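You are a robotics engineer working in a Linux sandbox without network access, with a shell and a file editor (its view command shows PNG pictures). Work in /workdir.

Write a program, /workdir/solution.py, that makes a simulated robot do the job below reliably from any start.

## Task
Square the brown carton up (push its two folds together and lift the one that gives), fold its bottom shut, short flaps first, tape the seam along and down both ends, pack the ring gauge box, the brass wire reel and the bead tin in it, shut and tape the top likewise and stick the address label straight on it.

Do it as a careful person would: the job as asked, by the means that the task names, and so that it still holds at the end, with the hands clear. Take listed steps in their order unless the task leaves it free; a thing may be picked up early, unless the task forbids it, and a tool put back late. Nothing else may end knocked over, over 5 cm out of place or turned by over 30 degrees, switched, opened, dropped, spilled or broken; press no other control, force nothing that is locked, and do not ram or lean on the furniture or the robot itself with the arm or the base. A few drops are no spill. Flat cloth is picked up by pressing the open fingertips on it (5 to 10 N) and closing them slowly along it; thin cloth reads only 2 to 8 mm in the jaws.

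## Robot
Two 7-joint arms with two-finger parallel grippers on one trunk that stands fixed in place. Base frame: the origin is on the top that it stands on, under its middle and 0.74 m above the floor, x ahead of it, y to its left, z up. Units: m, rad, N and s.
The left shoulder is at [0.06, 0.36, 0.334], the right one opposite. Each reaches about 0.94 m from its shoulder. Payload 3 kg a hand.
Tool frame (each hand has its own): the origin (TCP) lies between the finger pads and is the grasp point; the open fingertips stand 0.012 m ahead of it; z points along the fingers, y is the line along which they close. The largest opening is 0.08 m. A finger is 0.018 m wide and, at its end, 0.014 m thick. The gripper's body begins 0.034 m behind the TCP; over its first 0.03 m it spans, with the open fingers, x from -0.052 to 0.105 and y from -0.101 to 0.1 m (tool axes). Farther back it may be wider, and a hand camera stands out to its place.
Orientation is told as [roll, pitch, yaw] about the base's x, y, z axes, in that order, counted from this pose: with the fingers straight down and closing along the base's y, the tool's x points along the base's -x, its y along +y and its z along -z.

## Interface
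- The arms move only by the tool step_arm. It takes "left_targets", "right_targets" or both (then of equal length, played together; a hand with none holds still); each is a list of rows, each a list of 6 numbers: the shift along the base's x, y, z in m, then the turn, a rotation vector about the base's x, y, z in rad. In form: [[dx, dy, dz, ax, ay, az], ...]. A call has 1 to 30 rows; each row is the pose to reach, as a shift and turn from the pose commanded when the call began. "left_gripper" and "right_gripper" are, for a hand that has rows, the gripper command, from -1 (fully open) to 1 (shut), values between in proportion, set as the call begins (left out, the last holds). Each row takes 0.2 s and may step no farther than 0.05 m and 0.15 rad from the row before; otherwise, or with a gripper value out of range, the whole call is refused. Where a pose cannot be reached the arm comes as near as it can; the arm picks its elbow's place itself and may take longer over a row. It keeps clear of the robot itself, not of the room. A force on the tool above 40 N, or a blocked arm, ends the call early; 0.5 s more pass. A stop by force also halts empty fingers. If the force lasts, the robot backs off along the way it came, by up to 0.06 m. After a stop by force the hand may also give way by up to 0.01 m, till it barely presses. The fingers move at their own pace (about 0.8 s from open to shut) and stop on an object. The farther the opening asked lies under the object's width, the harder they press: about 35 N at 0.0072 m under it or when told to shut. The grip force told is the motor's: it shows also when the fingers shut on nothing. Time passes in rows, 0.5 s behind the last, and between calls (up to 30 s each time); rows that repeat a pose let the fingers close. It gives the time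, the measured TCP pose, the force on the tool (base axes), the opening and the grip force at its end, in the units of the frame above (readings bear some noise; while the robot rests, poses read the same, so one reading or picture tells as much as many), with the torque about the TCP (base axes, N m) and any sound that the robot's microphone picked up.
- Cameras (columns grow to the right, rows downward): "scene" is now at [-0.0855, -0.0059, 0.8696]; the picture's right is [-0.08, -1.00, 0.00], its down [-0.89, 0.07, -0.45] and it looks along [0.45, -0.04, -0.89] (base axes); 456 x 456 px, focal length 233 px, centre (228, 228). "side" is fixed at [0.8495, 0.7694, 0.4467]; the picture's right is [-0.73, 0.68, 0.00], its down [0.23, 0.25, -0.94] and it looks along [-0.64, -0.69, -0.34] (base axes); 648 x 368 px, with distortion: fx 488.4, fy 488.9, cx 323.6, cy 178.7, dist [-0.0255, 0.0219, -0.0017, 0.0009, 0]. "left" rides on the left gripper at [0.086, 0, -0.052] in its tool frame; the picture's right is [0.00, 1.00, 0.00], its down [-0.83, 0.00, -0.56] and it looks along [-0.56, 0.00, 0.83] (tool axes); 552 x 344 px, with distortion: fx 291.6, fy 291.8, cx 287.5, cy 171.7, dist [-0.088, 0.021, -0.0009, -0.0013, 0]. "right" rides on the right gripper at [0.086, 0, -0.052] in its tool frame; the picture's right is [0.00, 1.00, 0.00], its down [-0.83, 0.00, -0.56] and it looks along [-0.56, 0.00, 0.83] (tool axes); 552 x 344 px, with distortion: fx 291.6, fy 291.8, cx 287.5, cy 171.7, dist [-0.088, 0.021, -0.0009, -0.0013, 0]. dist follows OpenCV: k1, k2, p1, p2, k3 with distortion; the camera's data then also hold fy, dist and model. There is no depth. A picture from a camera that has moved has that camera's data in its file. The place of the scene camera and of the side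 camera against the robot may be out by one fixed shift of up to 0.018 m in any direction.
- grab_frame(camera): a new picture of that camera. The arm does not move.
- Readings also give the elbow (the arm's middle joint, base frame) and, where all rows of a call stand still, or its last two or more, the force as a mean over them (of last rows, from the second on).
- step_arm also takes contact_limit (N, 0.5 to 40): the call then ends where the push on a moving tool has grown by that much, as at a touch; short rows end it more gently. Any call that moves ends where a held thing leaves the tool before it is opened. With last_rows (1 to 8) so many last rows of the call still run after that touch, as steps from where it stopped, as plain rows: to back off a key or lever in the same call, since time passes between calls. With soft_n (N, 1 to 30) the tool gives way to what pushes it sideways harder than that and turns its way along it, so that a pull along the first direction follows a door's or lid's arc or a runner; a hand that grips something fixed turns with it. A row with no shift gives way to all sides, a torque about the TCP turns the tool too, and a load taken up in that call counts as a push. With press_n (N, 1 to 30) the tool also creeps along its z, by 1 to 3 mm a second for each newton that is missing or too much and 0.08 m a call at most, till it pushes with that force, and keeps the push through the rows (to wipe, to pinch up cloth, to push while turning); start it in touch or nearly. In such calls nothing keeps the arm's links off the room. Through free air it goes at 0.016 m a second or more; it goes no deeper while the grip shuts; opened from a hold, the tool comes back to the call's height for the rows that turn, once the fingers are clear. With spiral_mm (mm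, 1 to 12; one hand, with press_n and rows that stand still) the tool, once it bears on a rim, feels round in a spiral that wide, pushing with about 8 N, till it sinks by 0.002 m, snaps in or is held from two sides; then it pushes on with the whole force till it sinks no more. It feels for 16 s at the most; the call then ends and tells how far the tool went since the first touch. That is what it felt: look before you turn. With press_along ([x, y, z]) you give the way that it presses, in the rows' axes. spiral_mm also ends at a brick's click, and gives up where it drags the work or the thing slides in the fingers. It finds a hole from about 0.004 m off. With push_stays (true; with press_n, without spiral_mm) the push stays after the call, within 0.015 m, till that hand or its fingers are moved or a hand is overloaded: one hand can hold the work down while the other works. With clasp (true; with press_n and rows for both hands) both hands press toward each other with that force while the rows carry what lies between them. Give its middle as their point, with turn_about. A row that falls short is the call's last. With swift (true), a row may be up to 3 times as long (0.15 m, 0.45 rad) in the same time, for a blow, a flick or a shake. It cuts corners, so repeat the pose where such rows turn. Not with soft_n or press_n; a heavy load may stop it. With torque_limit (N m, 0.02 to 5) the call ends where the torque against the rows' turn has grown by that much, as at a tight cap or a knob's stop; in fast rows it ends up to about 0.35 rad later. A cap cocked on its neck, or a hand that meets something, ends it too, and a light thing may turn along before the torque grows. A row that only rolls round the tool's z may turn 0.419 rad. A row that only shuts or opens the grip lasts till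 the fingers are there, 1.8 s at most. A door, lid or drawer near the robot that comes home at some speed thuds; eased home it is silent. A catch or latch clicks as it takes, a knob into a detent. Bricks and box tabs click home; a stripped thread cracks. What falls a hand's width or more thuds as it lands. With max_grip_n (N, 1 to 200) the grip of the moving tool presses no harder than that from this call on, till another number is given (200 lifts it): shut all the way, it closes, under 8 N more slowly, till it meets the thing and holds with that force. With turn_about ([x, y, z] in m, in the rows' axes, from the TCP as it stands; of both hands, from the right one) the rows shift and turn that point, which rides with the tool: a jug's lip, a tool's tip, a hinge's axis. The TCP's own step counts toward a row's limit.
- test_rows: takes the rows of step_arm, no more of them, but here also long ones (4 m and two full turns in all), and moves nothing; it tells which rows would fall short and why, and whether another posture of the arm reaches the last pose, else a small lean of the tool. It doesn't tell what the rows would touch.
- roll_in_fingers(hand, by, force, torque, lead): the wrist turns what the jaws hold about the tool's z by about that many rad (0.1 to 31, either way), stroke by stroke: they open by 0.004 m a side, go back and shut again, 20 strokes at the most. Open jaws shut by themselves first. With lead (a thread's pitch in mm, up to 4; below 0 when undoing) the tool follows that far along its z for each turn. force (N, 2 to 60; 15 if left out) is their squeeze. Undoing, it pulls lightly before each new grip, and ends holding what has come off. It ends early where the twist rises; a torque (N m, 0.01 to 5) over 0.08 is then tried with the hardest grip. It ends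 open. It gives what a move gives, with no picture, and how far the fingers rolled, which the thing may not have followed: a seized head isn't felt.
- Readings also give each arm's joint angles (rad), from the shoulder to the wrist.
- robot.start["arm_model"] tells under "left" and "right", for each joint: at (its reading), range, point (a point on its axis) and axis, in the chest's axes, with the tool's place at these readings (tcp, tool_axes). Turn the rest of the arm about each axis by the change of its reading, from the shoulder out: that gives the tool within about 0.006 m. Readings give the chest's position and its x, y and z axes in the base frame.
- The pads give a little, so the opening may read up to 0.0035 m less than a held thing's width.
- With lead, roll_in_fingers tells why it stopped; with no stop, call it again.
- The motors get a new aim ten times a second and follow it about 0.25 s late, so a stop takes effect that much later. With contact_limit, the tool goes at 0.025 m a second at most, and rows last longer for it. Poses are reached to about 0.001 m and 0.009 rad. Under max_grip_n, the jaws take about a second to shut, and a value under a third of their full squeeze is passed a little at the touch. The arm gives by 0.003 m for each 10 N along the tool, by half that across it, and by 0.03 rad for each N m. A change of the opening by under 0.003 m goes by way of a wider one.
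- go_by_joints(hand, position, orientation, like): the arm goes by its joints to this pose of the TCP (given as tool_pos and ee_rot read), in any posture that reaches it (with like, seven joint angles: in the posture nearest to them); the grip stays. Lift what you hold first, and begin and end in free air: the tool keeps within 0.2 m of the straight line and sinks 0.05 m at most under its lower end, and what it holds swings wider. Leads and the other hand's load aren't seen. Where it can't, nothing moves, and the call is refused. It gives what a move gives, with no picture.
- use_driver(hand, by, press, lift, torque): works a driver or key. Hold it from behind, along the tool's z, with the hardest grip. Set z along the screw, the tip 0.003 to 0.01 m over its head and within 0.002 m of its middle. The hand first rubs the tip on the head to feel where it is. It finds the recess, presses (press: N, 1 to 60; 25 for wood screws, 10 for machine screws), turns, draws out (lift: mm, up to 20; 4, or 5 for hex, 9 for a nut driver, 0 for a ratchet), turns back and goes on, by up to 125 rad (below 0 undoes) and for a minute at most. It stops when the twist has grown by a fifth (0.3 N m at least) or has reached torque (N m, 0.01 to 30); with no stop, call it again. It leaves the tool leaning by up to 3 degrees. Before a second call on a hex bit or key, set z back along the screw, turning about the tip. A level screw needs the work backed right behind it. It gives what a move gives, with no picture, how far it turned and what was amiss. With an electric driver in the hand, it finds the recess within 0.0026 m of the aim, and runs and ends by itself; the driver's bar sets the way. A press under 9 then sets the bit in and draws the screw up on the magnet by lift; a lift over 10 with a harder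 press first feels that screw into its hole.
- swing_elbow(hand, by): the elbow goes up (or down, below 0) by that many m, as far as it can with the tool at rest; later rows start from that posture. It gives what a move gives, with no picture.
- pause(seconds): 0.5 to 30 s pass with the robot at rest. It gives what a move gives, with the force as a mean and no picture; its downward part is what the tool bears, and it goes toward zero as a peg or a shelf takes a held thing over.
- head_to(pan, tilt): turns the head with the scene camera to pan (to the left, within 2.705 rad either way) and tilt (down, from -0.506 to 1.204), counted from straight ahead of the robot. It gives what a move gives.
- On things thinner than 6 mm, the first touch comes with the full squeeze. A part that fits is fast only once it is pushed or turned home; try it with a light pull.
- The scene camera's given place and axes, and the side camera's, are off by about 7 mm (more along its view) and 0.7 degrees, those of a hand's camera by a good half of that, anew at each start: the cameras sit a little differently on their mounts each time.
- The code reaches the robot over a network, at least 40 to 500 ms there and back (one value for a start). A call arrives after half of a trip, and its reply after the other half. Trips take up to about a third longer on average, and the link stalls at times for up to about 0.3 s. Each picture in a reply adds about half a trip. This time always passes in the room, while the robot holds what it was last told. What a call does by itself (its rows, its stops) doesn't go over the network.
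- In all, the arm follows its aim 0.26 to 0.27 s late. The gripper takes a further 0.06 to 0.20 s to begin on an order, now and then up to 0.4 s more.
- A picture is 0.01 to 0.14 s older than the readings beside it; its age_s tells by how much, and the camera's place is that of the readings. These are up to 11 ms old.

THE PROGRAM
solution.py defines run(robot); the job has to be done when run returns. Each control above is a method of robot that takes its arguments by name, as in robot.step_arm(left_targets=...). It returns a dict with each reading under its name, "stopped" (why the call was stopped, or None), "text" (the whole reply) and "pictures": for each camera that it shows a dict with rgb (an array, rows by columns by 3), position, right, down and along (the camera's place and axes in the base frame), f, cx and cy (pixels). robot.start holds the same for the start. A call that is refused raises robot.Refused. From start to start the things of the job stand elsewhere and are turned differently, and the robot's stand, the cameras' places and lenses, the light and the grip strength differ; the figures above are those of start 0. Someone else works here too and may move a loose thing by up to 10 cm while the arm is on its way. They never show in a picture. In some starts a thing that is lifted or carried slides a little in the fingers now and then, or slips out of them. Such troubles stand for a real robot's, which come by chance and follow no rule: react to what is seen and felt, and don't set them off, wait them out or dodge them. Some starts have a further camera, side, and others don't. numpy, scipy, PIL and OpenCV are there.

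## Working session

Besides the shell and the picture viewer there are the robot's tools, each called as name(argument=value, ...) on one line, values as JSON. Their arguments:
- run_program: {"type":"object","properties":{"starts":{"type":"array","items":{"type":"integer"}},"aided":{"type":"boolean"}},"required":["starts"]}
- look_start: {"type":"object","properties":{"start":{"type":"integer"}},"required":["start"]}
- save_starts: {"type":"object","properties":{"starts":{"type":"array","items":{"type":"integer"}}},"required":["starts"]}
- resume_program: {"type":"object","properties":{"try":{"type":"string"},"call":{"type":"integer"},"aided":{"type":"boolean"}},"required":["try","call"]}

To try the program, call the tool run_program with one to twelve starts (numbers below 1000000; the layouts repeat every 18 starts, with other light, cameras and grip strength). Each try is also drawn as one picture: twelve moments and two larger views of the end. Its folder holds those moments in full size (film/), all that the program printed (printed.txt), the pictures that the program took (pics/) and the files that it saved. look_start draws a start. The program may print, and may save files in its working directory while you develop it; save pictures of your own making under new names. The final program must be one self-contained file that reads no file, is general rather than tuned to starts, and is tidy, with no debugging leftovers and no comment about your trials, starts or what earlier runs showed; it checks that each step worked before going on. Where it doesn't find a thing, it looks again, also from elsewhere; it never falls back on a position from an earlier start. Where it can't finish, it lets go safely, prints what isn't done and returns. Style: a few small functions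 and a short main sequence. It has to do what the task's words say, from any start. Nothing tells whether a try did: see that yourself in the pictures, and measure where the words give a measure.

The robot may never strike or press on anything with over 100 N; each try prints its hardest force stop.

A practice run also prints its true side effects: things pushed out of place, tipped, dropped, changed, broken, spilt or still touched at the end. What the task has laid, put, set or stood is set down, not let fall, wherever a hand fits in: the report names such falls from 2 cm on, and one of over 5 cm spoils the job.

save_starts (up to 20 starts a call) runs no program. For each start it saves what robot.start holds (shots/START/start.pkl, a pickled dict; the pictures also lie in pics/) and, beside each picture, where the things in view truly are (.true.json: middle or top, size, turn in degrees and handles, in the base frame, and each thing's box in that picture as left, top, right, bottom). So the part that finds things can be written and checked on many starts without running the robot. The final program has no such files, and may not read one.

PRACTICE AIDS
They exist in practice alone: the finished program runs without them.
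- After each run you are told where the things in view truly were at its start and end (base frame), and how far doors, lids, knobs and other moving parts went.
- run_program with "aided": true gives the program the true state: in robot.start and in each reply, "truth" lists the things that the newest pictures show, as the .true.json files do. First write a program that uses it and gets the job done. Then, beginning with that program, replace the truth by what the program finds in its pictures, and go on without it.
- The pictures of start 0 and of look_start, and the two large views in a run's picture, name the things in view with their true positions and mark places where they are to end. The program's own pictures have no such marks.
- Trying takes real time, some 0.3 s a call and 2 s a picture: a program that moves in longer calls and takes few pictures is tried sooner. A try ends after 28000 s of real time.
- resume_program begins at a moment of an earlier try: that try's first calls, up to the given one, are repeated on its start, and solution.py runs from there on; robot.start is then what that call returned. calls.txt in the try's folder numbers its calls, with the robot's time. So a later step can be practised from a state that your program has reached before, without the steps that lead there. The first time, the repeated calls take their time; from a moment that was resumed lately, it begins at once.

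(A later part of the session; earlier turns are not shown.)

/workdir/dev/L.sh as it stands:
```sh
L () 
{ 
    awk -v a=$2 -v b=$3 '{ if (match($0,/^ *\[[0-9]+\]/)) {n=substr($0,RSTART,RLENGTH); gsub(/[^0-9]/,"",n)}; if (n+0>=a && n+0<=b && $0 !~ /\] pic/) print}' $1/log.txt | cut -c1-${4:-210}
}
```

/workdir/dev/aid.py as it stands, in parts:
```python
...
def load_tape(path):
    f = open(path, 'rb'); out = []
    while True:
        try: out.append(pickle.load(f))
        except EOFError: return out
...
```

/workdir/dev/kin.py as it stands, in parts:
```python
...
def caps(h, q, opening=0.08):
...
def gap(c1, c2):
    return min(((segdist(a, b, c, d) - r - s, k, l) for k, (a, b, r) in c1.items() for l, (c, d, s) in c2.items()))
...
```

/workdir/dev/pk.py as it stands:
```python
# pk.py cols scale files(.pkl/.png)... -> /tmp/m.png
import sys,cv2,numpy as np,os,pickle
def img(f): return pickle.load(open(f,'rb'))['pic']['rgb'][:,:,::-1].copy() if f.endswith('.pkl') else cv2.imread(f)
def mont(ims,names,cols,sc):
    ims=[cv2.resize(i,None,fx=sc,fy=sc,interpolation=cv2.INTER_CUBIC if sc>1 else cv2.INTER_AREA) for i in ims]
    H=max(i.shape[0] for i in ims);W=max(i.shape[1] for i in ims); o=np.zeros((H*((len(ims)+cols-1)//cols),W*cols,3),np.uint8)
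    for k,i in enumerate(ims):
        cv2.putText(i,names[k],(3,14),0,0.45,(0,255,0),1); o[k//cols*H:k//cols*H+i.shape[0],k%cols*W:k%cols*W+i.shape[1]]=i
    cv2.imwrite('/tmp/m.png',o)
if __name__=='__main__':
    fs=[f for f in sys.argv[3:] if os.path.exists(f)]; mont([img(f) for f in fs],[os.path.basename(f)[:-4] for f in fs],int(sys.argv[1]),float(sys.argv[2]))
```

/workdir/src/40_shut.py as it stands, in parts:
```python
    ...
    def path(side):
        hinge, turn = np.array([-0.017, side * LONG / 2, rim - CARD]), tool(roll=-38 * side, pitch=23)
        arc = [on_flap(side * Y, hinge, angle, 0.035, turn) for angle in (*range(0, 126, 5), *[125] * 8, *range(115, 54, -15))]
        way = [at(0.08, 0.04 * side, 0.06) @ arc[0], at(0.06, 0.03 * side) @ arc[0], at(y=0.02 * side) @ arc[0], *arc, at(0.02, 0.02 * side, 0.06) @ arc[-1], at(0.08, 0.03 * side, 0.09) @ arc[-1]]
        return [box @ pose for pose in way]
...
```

```bash
cd /workdir/runs; . ../dev/L.sh; python - <<'E'
import sys; sys.path.insert(0,'../dev'); import aid,glob
for d in sorted(glob.glob('041_*'))+['039_start7']:
    t=aid.load_tape(d+'/tape.pkl'); print(d,max(r['left_grasp_force'] for n,k,r in t if isinstance(r,dict) and 'left_grasp_force' in r),max(r['right_grasp_force'] for n,k,r in t if isinstance(r,dict) and 'left_grasp_force' in r))
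E
echo 42; L 041_start42 86 112 150; echo 49;  L 041_start49 76 85 150
```

```text
041_start36 27.5 27.6
041_start38 26.5 26.4
041_start42 40.6 40.5
041_start45 0.2 0.1
041_start47 38.6 38.7
041_start48 28.5 36.5
041_start49 36.2 36.5
041_start52 26.9 26.6
039_start7 38.4 38.5
42
[86] st9 L p=[0.3563 0.354 0.4019] F=[1.1 -0.6 -4.1] T=[-0.1 0.0 -0.0] o=0.0221 q=[0.1 -0.1 0.0 2.1 -0.1 2.3 -3.3]  
[87] go0 L p=[0.3556 0.3523 0.4028] F=[0.5 -0.3 -4.2] T=[-0.1 0.0 0.0] o=0.0221 q=[-1.4 0.8 1.8 2.0 -0.2 2.4 -2.5]  
[88] st5 L p=[0.3554 0.3548 0.3018] F=[-0.1 0.1 -3.1] T=[0.0 0.0 0.0] o=0.0221 q=[-1.4 1.0 1.6 2.2 -0.3 2.2 -2.7]  
[89] st14 L p=[0.3548 0.3468 0.301] F=[0.1 1.6 -4.6] T=[0.3 -0.1 -0.0] o=0.0221 q=[-1.4 1.0 1.6 2.2 -0.3 2.2 -2.7] stopped in row 7 (left hand): chang
[90] st17 L p=[0.3535 0.3429 0.3566] F=[1.7 5.6 -4.8] T=[1.1 -0.2 -0.0] o=0.0218 q=[-1.4 1.0 1.7 2.1 -0.2 2.3 -2.6]  heard: rip rip
[91] st10 L p=[0.3515 0.3339 0.3696] F=[3.0 9.8 -0.7] T=[1.4 -0.3 -0.1] o=0.0232 q=[-1.4 1.0 1.7 2.1 -0.1 2.3 -2.6]  heard: rip
[92] st19 L p=[0.335 0.2579 0.3888] F=[0.6 12.5 4.3] T=[2.3 -0.0 -0.2] o=0.0302 q=[-1.3 0.9 1.8 2.1 -0.0 2.2 -2.5]  
-- hold_back_flap
[93] st27 R p=[0.2483 0.142 0.1972] F=[0.1 0.0 0.5] T=[-0.0 0.0 0.0] o=0.0803 q=[-0.5 -0.6 1.8 2.3 0.0 0.7 1.6]  
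[94] st10 R p=[0.2478 0.1429 0.1926] F=[-1.7 -3.0 19.7] T=[-0.9 0.2 -0.1] o=0.0803 q=[-0.5 -0.6 1.9 2.3 0.1 0.7 1.5]  
[95] st30 L p=[0.3078 0.1282 0.3368] F=[0.4 3.7 -4.3] T=[0.5 -0.1 -0.1] o=0.022 q=[-0.8 0.7 1.5 2.1 0.0 2.0 -2.2]  heard: snap
[96] st24 L p=[0.2921 0.0611 0.3499] F=[0.4 10.1 -4.1] T=[1.5 -0.1 -0.2] o=0.0239 q=[-0.5 0.6 1.4 1.9 0.1 2.0 -1.9]  heard: rip
[97] st30 L p=[0.2687 -0.0536 0.3174] F=[2.5 5.1 1.9] T=[1.4 -0.4 -0.1] o=0.0285 q=[0.0 0.8 1.1 1.6 0.1 2.1 -1.5]  heard: rip rip
[98] st16 L p=[0.2554 -0.1164 0.2972] F=[0.3 0.7 0.3] T=[0.6 -0.1 0.1] o=0.0282 q=[0.3 1.0 1.0 1.3 0.2 2.2 -1.2]  heard: rip
[99] st16 L p=[0.2524 -0.1278 0.3156] F=[-0.2 -1.5 8.5] T=[1.5 -0.2 0.0] o=0.0243 q=[0.4 1.0 1.0 1.3 0.2 2.2 -1.1]  heard: rip
[100] st19 L p=[0.2581 -0.1041 0.2526] F=[-1.3 -6.2 12.5] T=[2.4 -0.5 0.1] o=0.0327 q=[0.3 1.0 0.9 1.4 0.1 2.1 -1.2]  heard: rip
[101] st24 L p=[0.2824 0.0002 0.3102] F=[1.1 4.1 1.9] T=[0.7 -0.2 -0.0] o=0.0333 q=[-0.3 0.8 1.3 1.9 0.1 1.9 -1.8]  heard: snap
[102] st9 L p=[0.2608 -0.0851 0.3101] F=[0.5 0.1 -4.6] T=[-0.1 0.2 0.0] o=0.022 q=[0.0 0.9 1.2 1.6 0.1 1.9 -1.7]  
[103] st17 L p=[0.4563 0.3518 0.4248] F=[0.2 0.0 -3.8] T=[-0.1 0.2 -0.0] o=0.0218 q=[-1.0 0.9 1.6 1.6 -0.3 2.6 -2.4]  
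   [104] tape_seam backb=90 backt=-11 backW=92 frontb=90 leftb=90 leftW=88 rightb=90 rightt=-0 rightW=88 ([0.224, -0.075, 0.13], 27.0, 90) ([0.19, -0.
[105] st8 R p=[0.2478 -0.061 0.2966] F=[0.1 -0.3 0.0] T=[0.0 -0.0 -0.0] o=0.0801 q=[0.4 -0.7 0.6 2.7 0.4 1.0 0.9]  
-- return_gun
[106] st28 L p=[0.5182 0.4994 0.3588] F=[0.2 -0.4 -4.4] T=[-0.1 -0.3 0.0] o=0.0218 q=[-1.6 0.4 1.5 1.9 -0.4 1.7 -0.5]  
[107] st13 L p=[0.2551 0.5818 0.0367] F=[0.4 0.3 -3.4] T=[0.0 -0.4 0.0] o=0.0218 q=[-2.0 0.5 1.1 2.7 -1.2 0.9 0.1]  
[108] st7 L p=[0.256 0.5826 0.0353] F=[0.1 0.2 -3.6] T=[0.0 -0.4 0.0] o=0.0218 q=[-2.0 0.6 1.1 2.7 -1.2 0.9 0.1] stopped in row 3 (left hand): changed
[109] st5 L p=[0.2559 0.5825 0.035] F=[-0.2 0.7 -0.7] T=[0.0 0.0 -0.0] o=0.0802 q=[-2.0 0.6 1.1 2.7 -1.2 1.0 0.1]  
[110] st7 L p=[0.336 0.581 0.2274] F=[0.4 -0.4 0.0] T=[-0.0 -0.0 0.0] o=0.0802 q=[-2.5 0.6 2.0 2.5 -0.8 1.4 -0.1]  
[111] st10 L p=[0.4804 0.3607 0.3322] F=[-0.1 0.5 0.6] T=[-0.0 0.0 0.0] o=0.0802 q=[-2.2 0.6 2.3 2.4 -0.5 1.2 0.4]  
[111] st10 R p=[0.4798 -0.3601 0.3303] F=[0.5 0.2 -0.3] T=[-0.0 -0.0 -0.0] o=0.0801 q=[0.0 -0.4 -0.0 2.5 -0.0 1.0 0.0]  
[112] go0 L p=[0.479 0.3597 0.3298] F=[-0.5 -0.1 0.3] T=[0.0 -0.0 -0.0] o=0.0802 q=[-0.1 -0.4 0.1 2.5 0.0 1.1 -0.0]  
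== turn_over
-- look_at_carton
49
[76] go0 L p=[0.2775 0.3552 0.4032] F=[0.6 0.1 -4.2] T=[-0.1 0.0 0.0] o=0.0219 q=[-0.4 -0.3 0.5 2.3 -0.1 2.2 -3.4]  
REFUSED go_by_joints it found no way there; nothing moved
REFUSED go_by_joints it found no way there; nothing moved
[77] st1 L p=[0.2778 0.356 0.4016] F=[0.4 0.7 -4.3] T=[-0.1 0.0 -0.0] o=0.0219 q=[-0.4 -0.3 0.5 2.3 -0.1 2.2 -3.4]  
[78] st5 L p=[0.2778 0.3617 0.3022] F=[0.2 0.1 -3.0] T=[0.0 -0.0 0.0] o=0.0219 q=[-0.4 -0.2 0.4 2.5 -0.0 2.0 -3.6]  
[79] st16 L p=[0.2774 0.3509 0.3019] F=[1.2 2.0 -3.9] T=[0.2 -0.1 -0.0] o=0.0219 q=[-0.4 -0.2 0.4 2.5 0.0 2.0 -3.6] stopped in row 7 (left hand): chan
[80] st17 L p=[0.2759 0.3468 0.358] F=[1.5 5.5 -1.2] T=[0.8 -0.2 0.0] o=0.0217 q=[-0.3 -0.3 0.4 2.4 0.0 2.2 -3.6]  heard: rip rip
[81] st10 L p=[0.2729 0.3283 0.3645] F=[-0.2 -0.6 -2.7] T=[-0.0 0.0 0.0] o=0.022 q=[-0.3 -0.3 0.4 2.4 0.1 2.2 -3.6]  
[82] st18 L p=[0.2583 0.2583 0.371] F=[0.4 0.6 8.7] T=[-0.9 0.1 0.0] o=0.022 q=[-0.2 -0.3 0.5 2.4 0.2 2.2 -3.4]  heard: rip rip
-- hold_back_flap
[83] st27 R p=[0.2246 0.0668 0.1931] F=[-2.7 -2.3 9.1] T=[-0.1 0.1 0.0] o=0.0162 q=[2.4 -0.1 -1.0 2.7 1.1 -0.1 -1.1] stopped in row 1 (right hand): pa
   [85] final backb=90 backt=-1 backW=93 frontb=90 frontt=6 leftb=90 leftt=0 leftW=87 rightb=90 ([0.311, 0.124, 0.126], 81.0, 90) ([0.235, 0.136, 0.17
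```

```bash
cd /workdir/runs; . ../dev/L.sh; echo 36;  L 041_start36 76 92 150; echo 52 top;  L 041_start52 226 237 170; python ../dev/pk.py 3 1 041_start42/p11[45]_*.pkl 041_start42/p117_*.pkl 041_start36/p10[56]_*.pkl 041_start52/p104_*.pkl
```

```text
36
[76] go0 L p=[0.3544 0.3561 0.4033] F=[0.1 -0.3 -4.5] T=[-0.1 0.0 -0.0] o=0.0218 q=[-0.4 -0.1 0.5 2.1 -0.1 2.3 -3.3]  
REFUSED go_by_joints it found no way there; nothing moved
REFUSED go_by_joints it found no way there; nothing moved
[77] st1 L p=[0.3534 0.3563 0.4019] F=[-0.2 -0.3 -4.6] T=[-0.1 0.0 -0.0] o=0.0218 q=[-0.4 -0.1 0.4 2.1 -0.1 2.3 -3.3]  
[78] st5 L p=[0.3544 0.3574 0.3004] F=[-1.1 -0.4 -4.0] T=[0.1 -0.0 -0.0] o=0.0218 q=[-0.4 0.1 0.4 2.2 -0.0 2.0 -3.5]  
[79] st14 L p=[0.3517 0.3465 0.302] F=[0.0 0.5 -4.2] T=[0.2 -0.1 -0.1] o=0.0218 q=[-0.4 0.1 0.4 2.2 -0.0 2.0 -3.5] stopped in row 9 (left hand): chang
[80] st17 L p=[0.3507 0.3381 0.3567] F=[2.1 4.4 -4.5] T=[0.8 -0.2 -0.1] o=0.0224 q=[-0.3 -0.0 0.4 2.1 0.0 2.2 -3.5]  heard: rip rip
[81] st10 L p=[0.3477 0.3257 0.3679] F=[1.6 7.1 -0.9] T=[1.0 -0.1 -0.2] o=0.0242 q=[-0.3 -0.0 0.4 2.1 0.0 2.2 -3.5]  
[82] st17 L p=[0.3344 0.2605 0.3406] F=[0.6 6.1 -4.4] T=[1.3 -0.2 0.0] o=0.0307 q=[-0.3 -0.0 0.5 2.2 0.2 2.1 -3.3]  heard: rip
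-- hold_back_flap
[83] st27 R p=[0.2488 0.1467 0.1991] F=[1.6 1.5 6.3] T=[-0.3 0.2 0.0] o=0.0796 q=[-0.6 -0.6 1.9 2.3 -0.0 0.7 1.6]  heard: snap
[84] st10 R p=[0.2494 0.1476 0.1931] F=[0.9 -4.2 21.0] T=[-0.2 0.2 0.3] o=0.0796 q=[-0.6 -0.6 1.9 2.3 -0.0 0.7 1.6]  
[85] st30 L p=[0.3086 0.1307 0.298] F=[4.2 2.3 -2.6] T=[0.1 -0.4 0.0] o=0.0217 q=[-0.1 0.1 0.6 2.1 0.3 2.0 -2.7]  
[86] st22 L p=[0.2933 0.0622 0.3128] F=[4.1 0.8 -1.8] T=[-0.0 -0.4 -0.1] o=0.0217 q=[0.1 0.3 0.7 2.0 0.3 2.0 -2.3]  
[87] st30 L p=[0.2679 -0.0619 0.275] F=[1.9 -0.5 -2.5] T=[-0.2 -0.0 -0.1] o=0.0219 q=[0.4 0.7 0.6 1.6 0.3 2.1 -1.7]  
[88] st15 L p=[0.2548 -0.1185 0.2194] F=[0.4 -0.1 -4.9] T=[-0.3 0.3 -0.0] o=0.0219 q=[0.6 0.9 0.6 1.3 0.3 2.1 -1.4]  
[89] st30 L p=[0.2545 -0.1253 0.3246] F=[-0.7 0.0 -4.4] T=[-0.3 0.2 -0.0] o=0.0219 q=[0.6 0.8 0.6 1.3 0.4 2.3 -1.3]  
[90] st5 L p=[0.2528 -0.1305 0.3122] F=[-0.7 0.9 -4.2] T=[-0.3 0.2 -0.0] o=0.0219 q=[0.6 0.8 0.6 1.3 0.4 2.3 -1.3]  
[91] st18 L p=[0.2603 -0.0947 0.2487] F=[-1.7 -0.1 -5.3] T=[-0.3 0.3 0.0] o=0.0219 q=[0.5 0.8 0.6 1.4 0.3 2.1 -1.5]  
[92] st23 L p=[0.2829 0.0163 0.3071] F=[-0.3 -0.4 -3.7] T=[-0.2 0.2 0.0] o=0.0219 q=[0.1 0.4 0.7 1.9 0.3 2.0 -2.1]  
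52 top
[226] go0 L p=[0.3312 0.3601 0.3307] F=[0.0 0.1 -4.8] T=[-0.1 0.0 0.0] o=0.022 q=[-1.4 0.9 1.7 2.2 -0.3 2.3 -2.5]  
[227] st5 L p=[0.3306 0.3619 0.2306] F=[0.7 -0.1 -5.2] T=[0.0 -0.0 0.0] o=0.022 q=[-1.4 1.1 1.5 2.3 -0.5 2.1 -2.6]  
[228] st14 L p=[0.3306 0.3566 0.2297] F=[0.1 0.7 -5.1] T=[0.1 -0.1 0.0] o=0.022 q=[-1.4 1.1 1.5 2.3 -0.4 2.1 -2.6] stopped in row 6 (left hand): changed by as much as was
[229] st17 L p=[0.329 0.3508 0.285] F=[0.1 4.4 -3.9] T=[0.7 -0.1 -0.0] o=0.0225 q=[-1.4 1.1 1.6 2.3 -0.3 2.2 -2.6]  heard: snap rip rip
[230] st10 L p=[0.3256 0.3364 0.2963] F=[-0.5 1.3 -3.4] T=[0.1 -0.0 0.0] o=0.0219 q=[-1.4 1.1 1.7 2.3 -0.3 2.2 -2.6]  heard: rip
[231] st18 L p=[0.3112 0.2633 0.2965] F=[-0.8 0.6 5.2] T=[-0.7 0.2 -0.0] o=0.0225 q=[-1.3 1.1 1.7 2.3 -0.2 2.0 -2.5]  heard: rip rip
-- hold_back_flap
[232] st26 R p=[0.2266 0.1512 0.1273] F=[-0.2 0.6 0.0] T=[0.0 0.0 -0.0] o=0.0801 q=[-0.8 -0.6 2.2 2.3 -0.1 0.6 1.8]  
[233] st10 R p=[0.2266 0.1516 0.1194] F=[-1.1 -7.0 19.8] T=[-0.1 0.0 0.0] o=0.0798 q=[-0.8 -0.6 2.2 2.3 -0.1 0.6 1.8]  
[234] st30 L p=[0.2847 0.1366 0.3189] F=[-1.2 -0.3 3.8] T=[-0.1 0.1 -0.0] o=0.0221 q=[-0.9 0.8 1.6 2.2 -0.0 1.9 -2.1]  heard: rip rip
[235] st16 L p=[0.2685 0.0665 0.3149] F=[-0.5 0.4 2.8] T=[0.2 -0.1 0.0] o=0.0221 q=[-0.6 0.8 1.5 2.1 0.0 1.9 -1.9]  heard: rip rip
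[236] st30 L p=[0.2555 -0.005 0.301] F=[-0.6 0.4 -2.6] T=[-0.1 0.0 -0.0] o=0.0221 q=[-0.3 1.1 1.4 1.9 -0.1 1.9 -1.4] stopped in row 19 (right hand): the arm was blocked (
```

View /tmp/m.png

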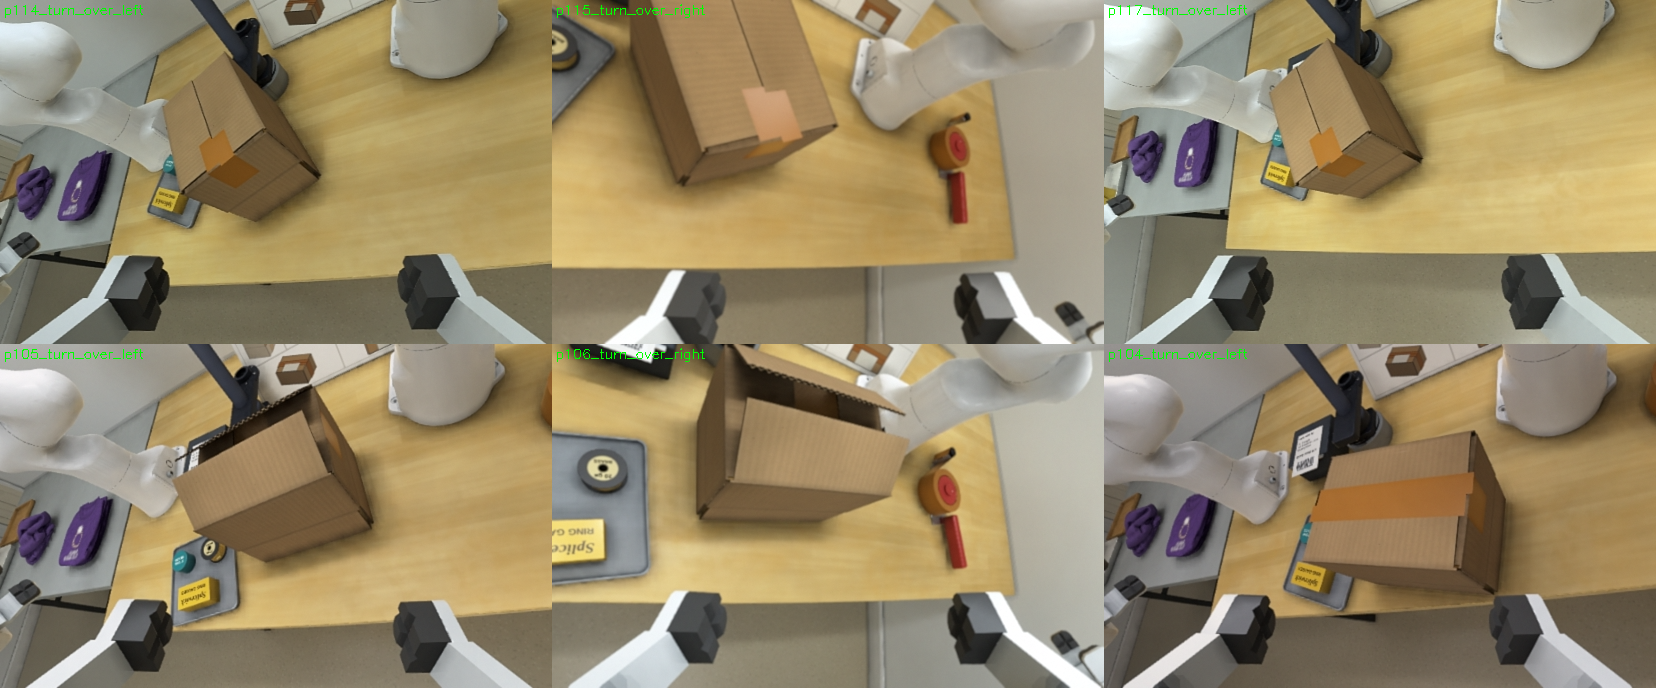

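```bash
cd /workdir/dev; sed -n 60,80p dry.py; cat kin.py | head -90; python - <<'E'
import aid; from kin import *
for d,n0 in (('041_start52',235),('041_start47',245)):
    r=[r for n,k,r in aid.load_tape(f'../runs/{d}/tape.pkl') if n==n0][0]
    q={h:np.array(r[h+'_joint angles']) for h in ('left','right')}
    print(q, gap(caps('left',q['left'],.022),caps('right',q['right'],.08)), r['left_elbow'], r['right_elbow'])
E
```

```text
        f=lambda r:('m=%.2f'%r[1]+' s=%.3f %s-%s'%r[2]+' a=%.3f %s-%s '%r[3]+str(np.round(r[4],1).tolist())).replace(', ',' ')
        print('OPT',w,h[0],'IN',f(res[0]),'BEST',f(max(res,key=lambda t:t[0])))
if __name__=='__main__':
    for e in sys.argv[1].split(','): dry(float(e),sys.argv[2].split(','),*([] if float(e)>0.35 else [(0.101,0.552,1)]),verbose='-v' in sys.argv)
"""Own kinematic + capsule model of the (mirror symmetric) two-arm robot. Everything is computed for the RIGHT arm; left by mirroring."""
import numpy as np
from lib import *
LO = np.array([-2.862, -1.728, -2.862, 0.105, -2.862, -0.576, -3.648]); HI = np.array([2.862, 1.728, 2.862, 3.037, 2.862, 3.124, 2.077])
M = np.diag([1., -1., 1.])
def Rz(a): c, s = np.cos(a), np.sin(a); return np.array([[c, -s, 0], [s, c, 0], [0, 0, 1]])
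def Ry(a): c, s = np.cos(a), np.sin(a); return np.array([[c, 0, s], [0, 1, 0], [-s, 0, c]])
def chain(q):
    S = V(0.06, -0.36, 0.334)
    R1 = Rz(q[0]); R2 = R1 @ Ry(q[1]); R3 = R2 @ Rz(q[2]); E = S + R3 @ V(0.0825, 0, 0.316)
    R4 = R3 @ Ry(q[3]); W = E + R4 @ V(-0.0825, 0, 0.384); R5 = R4 @ Rz(q[4]); R6 = R5 @ Ry(q[5])
    F = W + R6 @ V(-0.088, 0, 0); R7 = R6 @ Rz(q[6]); T = F + R7 @ V(0, 0, 0.207)
    pts = [S, S, S, E, W, W, F]; ax = [Z, R1[:, 1], R2[:, 2], R3[:, 1], R4[:, 2], R5[:, 1], R6[:, 2]]
    return T, R7, np.array(pts), np.array(ax), (R1, R2, R3, R4, R5, R6, R7)
def mir(h, p, R): return (p, R) if h == 'right' else (M @ p, M @ R @ M)
def fk(h, q):
    T, R, *_ = chain(q); return mir(h, T, R)
def jac(q):
    T, R, P, A, _ = chain(q); return T, R, np.vstack([np.cross(A, T - P).T, A.T])
def swivel_ik(h, p, R, n=72):
    """all analytic solutions over q7 samples"""
    p, R = mir(h, np.asarray(p, float), R); out = []; S = V(0.06, -0.36, 0.334)
    a, b = np.hypot(.0825, .316), np.hypot(.0825, .384); off = np.arctan2(.0825, .316) + np.arctan2(.0825, .384)
    for q7 in np.linspace(LO[6], HI[6], n):
        R6 = R @ Rz(-q7); W = p - 0.207 * R[:, 2] + 0.088 * R6[:, 0]; d = np.linalg.norm(W - S)
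        c = (d * d - a * a - b * b) / (2 * a * b)
        if abs(c) > 1: continue
        q4 = np.arccos(c) + off
        if q4 > HI[3]: continue
        w4 = Ry(-q4) @ V(.0825, 0, .316) + V(-.0825, 0, .384); w6 = R6.T @ (W - S)
        # Rz(-q5) w4 = Ry(q6) w6
        s5 = -w6[1] / w4[0]
        if abs(s5) > 1: continue
        for q5 in (np.arcsin(s5), np.pi - np.arcsin(s5)):
            q5 = (q5 + np.pi) % (2 * np.pi) - np.pi
            w5 = Rz(-q5) @ w4; q6 = np.arctan2(w5[0], w5[2]) - np.arctan2(w6[0], w6[2]); q6 = (q6 + 1) % (2 * np.pi) - 1
            R3 = R6 @ Ry(-q6) @ Rz(-q5) @ Ry(-q4)
            for sg in (1, -1):
                q2 = sg * np.arccos(np.clip(R3[2, 2], -1, 1)); q1 = np.arctan2(sg * R3[1, 2], sg * R3[0, 2]); q3 = np.arctan2(sg * R3[2, 1], -sg * R3[2, 0])
                q = np.array([q1, q2, q3, q4, q5, q6, q7])
                if (q >= LO).all() and (q <= HI).all(): out.append(q)
    return out
def caps(h, q, opening=0.08):
    T, R, P, A, (R1, R2, R3, R4, R5, R6, R7) = chain(q); S, E, W, F = P[0], P[3], P[4], P[6]
    c = {'base': (V(.06, -.36, .0), V(.06, -.36, .10), .095), 'l1': (V(.06, -.36, .14), S, .065), 'l2': (S - .06 * A[1], S + .06 * A[1], .062),
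         'l3': (S + .07 * A[2], S + .24 * A[2], .062), 'l4': (E - .06 * A[3], E + .06 * A[3], .06), 'l5': (W - .31 * A[4], W - .21 * A[4], .06),
         'l5b': (W - .2 * A[4] - .08 * A[5], W - .08 * A[5], .04), 'l6': (W - .07 * A[5], W + .01 * A[5], .055), 'l7': (F - .04 * A[6], F + .08 * A[6], .048),
         'l7b': (F + .082 * A[6], F + .082 * A[6] + .06 * R7[:, 0], .03),
         'hand': (T + R @ V(0, -.075, -.065), T + R @ V(0, .075, -.065), .032), 'cam': (T + R @ V(.03, 0, -.085), T + R @ V(.09, 0, -.055), .018),
         'box': (T + R @ V(-.04, 0, -.085), T + R @ V(-.04, 0, -.055), .018)}
    for s in (1, -1): c[f'f{s}'] = (T + R @ V(0, s * (opening / 2 + .007), .004), T + R @ V(0, s * (opening / 2 + .013), -.034), .008)
    if h == 'left': c = {k: (M @ a, M @ b, r) for k, (a, b, r) in c.items()}
    return c
def segdist(a, b, c, d):
    u, v, w = b - a, d - c, a - c; A, B, C, D, E = u @ u, u @ v, v @ v, u @ w, v @ w; den = A * C - B * B
    s = min(1, max(0, (B * E - C * D) / den)) if den > 1e-12 else 0
    t = min(1, max(0, (B * s + E) / C)); s = min(1, max(0, (B * t - D) / A))
    return np.linalg.norm(w + s * u - t * v)
POLE = {'pole': (V(0, 0, 0), V(-0.09, 0, 0.85), .025), 'plate': (V(-.06, 0, .085), V(.06, 0, .085), .035), 'foot': (V(0, 0, 0), V(0, 0, .03), .05)}
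def gap(c1, c2):
    return min(((segdist(a, b, c, d) - r - s, k, l) for k, (a, b, r) in c1.items() for l, (c, d, s) in c2.items()))
def selfgap(h, q):
    c = caps(h, q); far = {k: c[k] for k in ('l5b', 'l6', 'l7', 'l7b', 'hand', 'cam', 'box', 'f1', 'f-1')}
    g = gap(far, {**{k: c[k] for k in ('base', 'l1', 'l2')}, **POLE})
    g = min(g, gap({k: c[k] for k in ('hand', 'cam', 'box')}, {k: c[k] for k in ('l5b', 'l5')}))
    t = min((min(a[2], b[2]) - r, k, 'table') for k, (a, b, r) in c.items() if k in ('l4', 'l5', 'l5b', 'l6', 'l7', 'l7b') )
    return min(g, t)
def margin(q): return np.min(np.minimum(q - LO, HI - q))
def best(h, p, R, n=72):
    s = [(min(margin(q), 0.4) + 5 * min(selfgap(h, q)[0], 0.04) - 0.03 * (abs(q[0]) + abs(q[2]) + abs(q[4])), q) for q in swivel_ik(h, p, R, n) if abs(q[2]) < 2.0 and abs(q[0]) < 2.2]
    return max(s, key=lambda t: t[0])[1] if s else None
def report(h, p, R, tag=''):
    q = best(h, p, R)
    if q is None: print(tag, h, 'UNREACHABLE'); return
    g = selfgap(h, q); print(tag, h, np.round(q, 2), 'margin %.2f' % margin(q), 'gap %.3f %s-%s' % g); return q
def track(h, q, poses, w=np.ones(7), step=0.01, null=0.0, home=None):
    """follow poses by pseudo-inverse; returns q at each pose"""
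    q = np.array(q, float); out = []
    for p, R in poses:
        p, R = mir(h, np.asarray(p, float), R); p0, R0, _ = jac(q); a = rotvec(R @ R0.T)
        n = int(max(np.linalg.norm(p - p0) / step, np.linalg.norm(a) / (3 * step))) + 1
        for i in list(range(1, n + 1)) + [n, n]:
            T, Rq, J = jac(q); e = np.r_[p0 + (p - p0) * i / n - T, rotvec(Rot.from_rotvec(a * i / n).as_matrix() @ R0 @ Rq.T)]
            Jw = J * w; Ji = w[:, None] * (Jw.T @ np.linalg.inv(Jw @ Jw.T + 1e-5 * np.eye(6))); dq = Ji @ e
            if null: dq += (np.eye(7) - Ji @ J) @ (null * ((LO + HI) / 2 if home is None else home) - null * q)
            q = q + dq
        out.append(q.copy())
    return out
def search(h, S, tag='', n=60, step=0.03):
    res = []
{'left': array([-0.288,  1.086,  1.445,  1.888, -0.075,  1.936, -1.382]), 'right': array([-0.785, -0.611,  2.169,  2.264, -0.106,  0.571,  1.765])} (np.float64(0.016243452326990218), 'l2', 'l7') [0.3532, 0.3617, 0.4747] [-0.0474, -0.16, 0.5658]
{'left': array([-0.12 ,  0.894,  1.26 ,  1.805,  0.059,  1.951, -1.482]), 'right': array([-0.773, -0.607,  2.161,  2.276, -0.108,  0.56 ,  1.763])} (np.float64(0.019259193456661758), 'l2', 'l7') [0.3303, 0.3139, 0.5124] [-0.0465, -0.1596, 0.5643]
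```

```bash
cd /workdir; ls; ls runs | tail -20; wc -l src/*
```

```text
dev
pics
runs
shots
solution.py
src
start0
039_start7
040_start18
040_start19
040_start21
040_start22
040_start23
040_start24
040_start27
040_start29
040_start30
040_start31
040_start34
041_start36
041_start38
041_start42
041_start45
041_start47
041_start48
041_start49
041_start52
  219 src/10_core.py
  121 src/20_sight.py
  139 src/25_things.py
   89 src/30_square.py
  157 src/40_shut.py
   66 src/50_turn.py
   97 src/60_pack.py
   46 src/70_label.py
    1 src/90_main.py
  935 total
```

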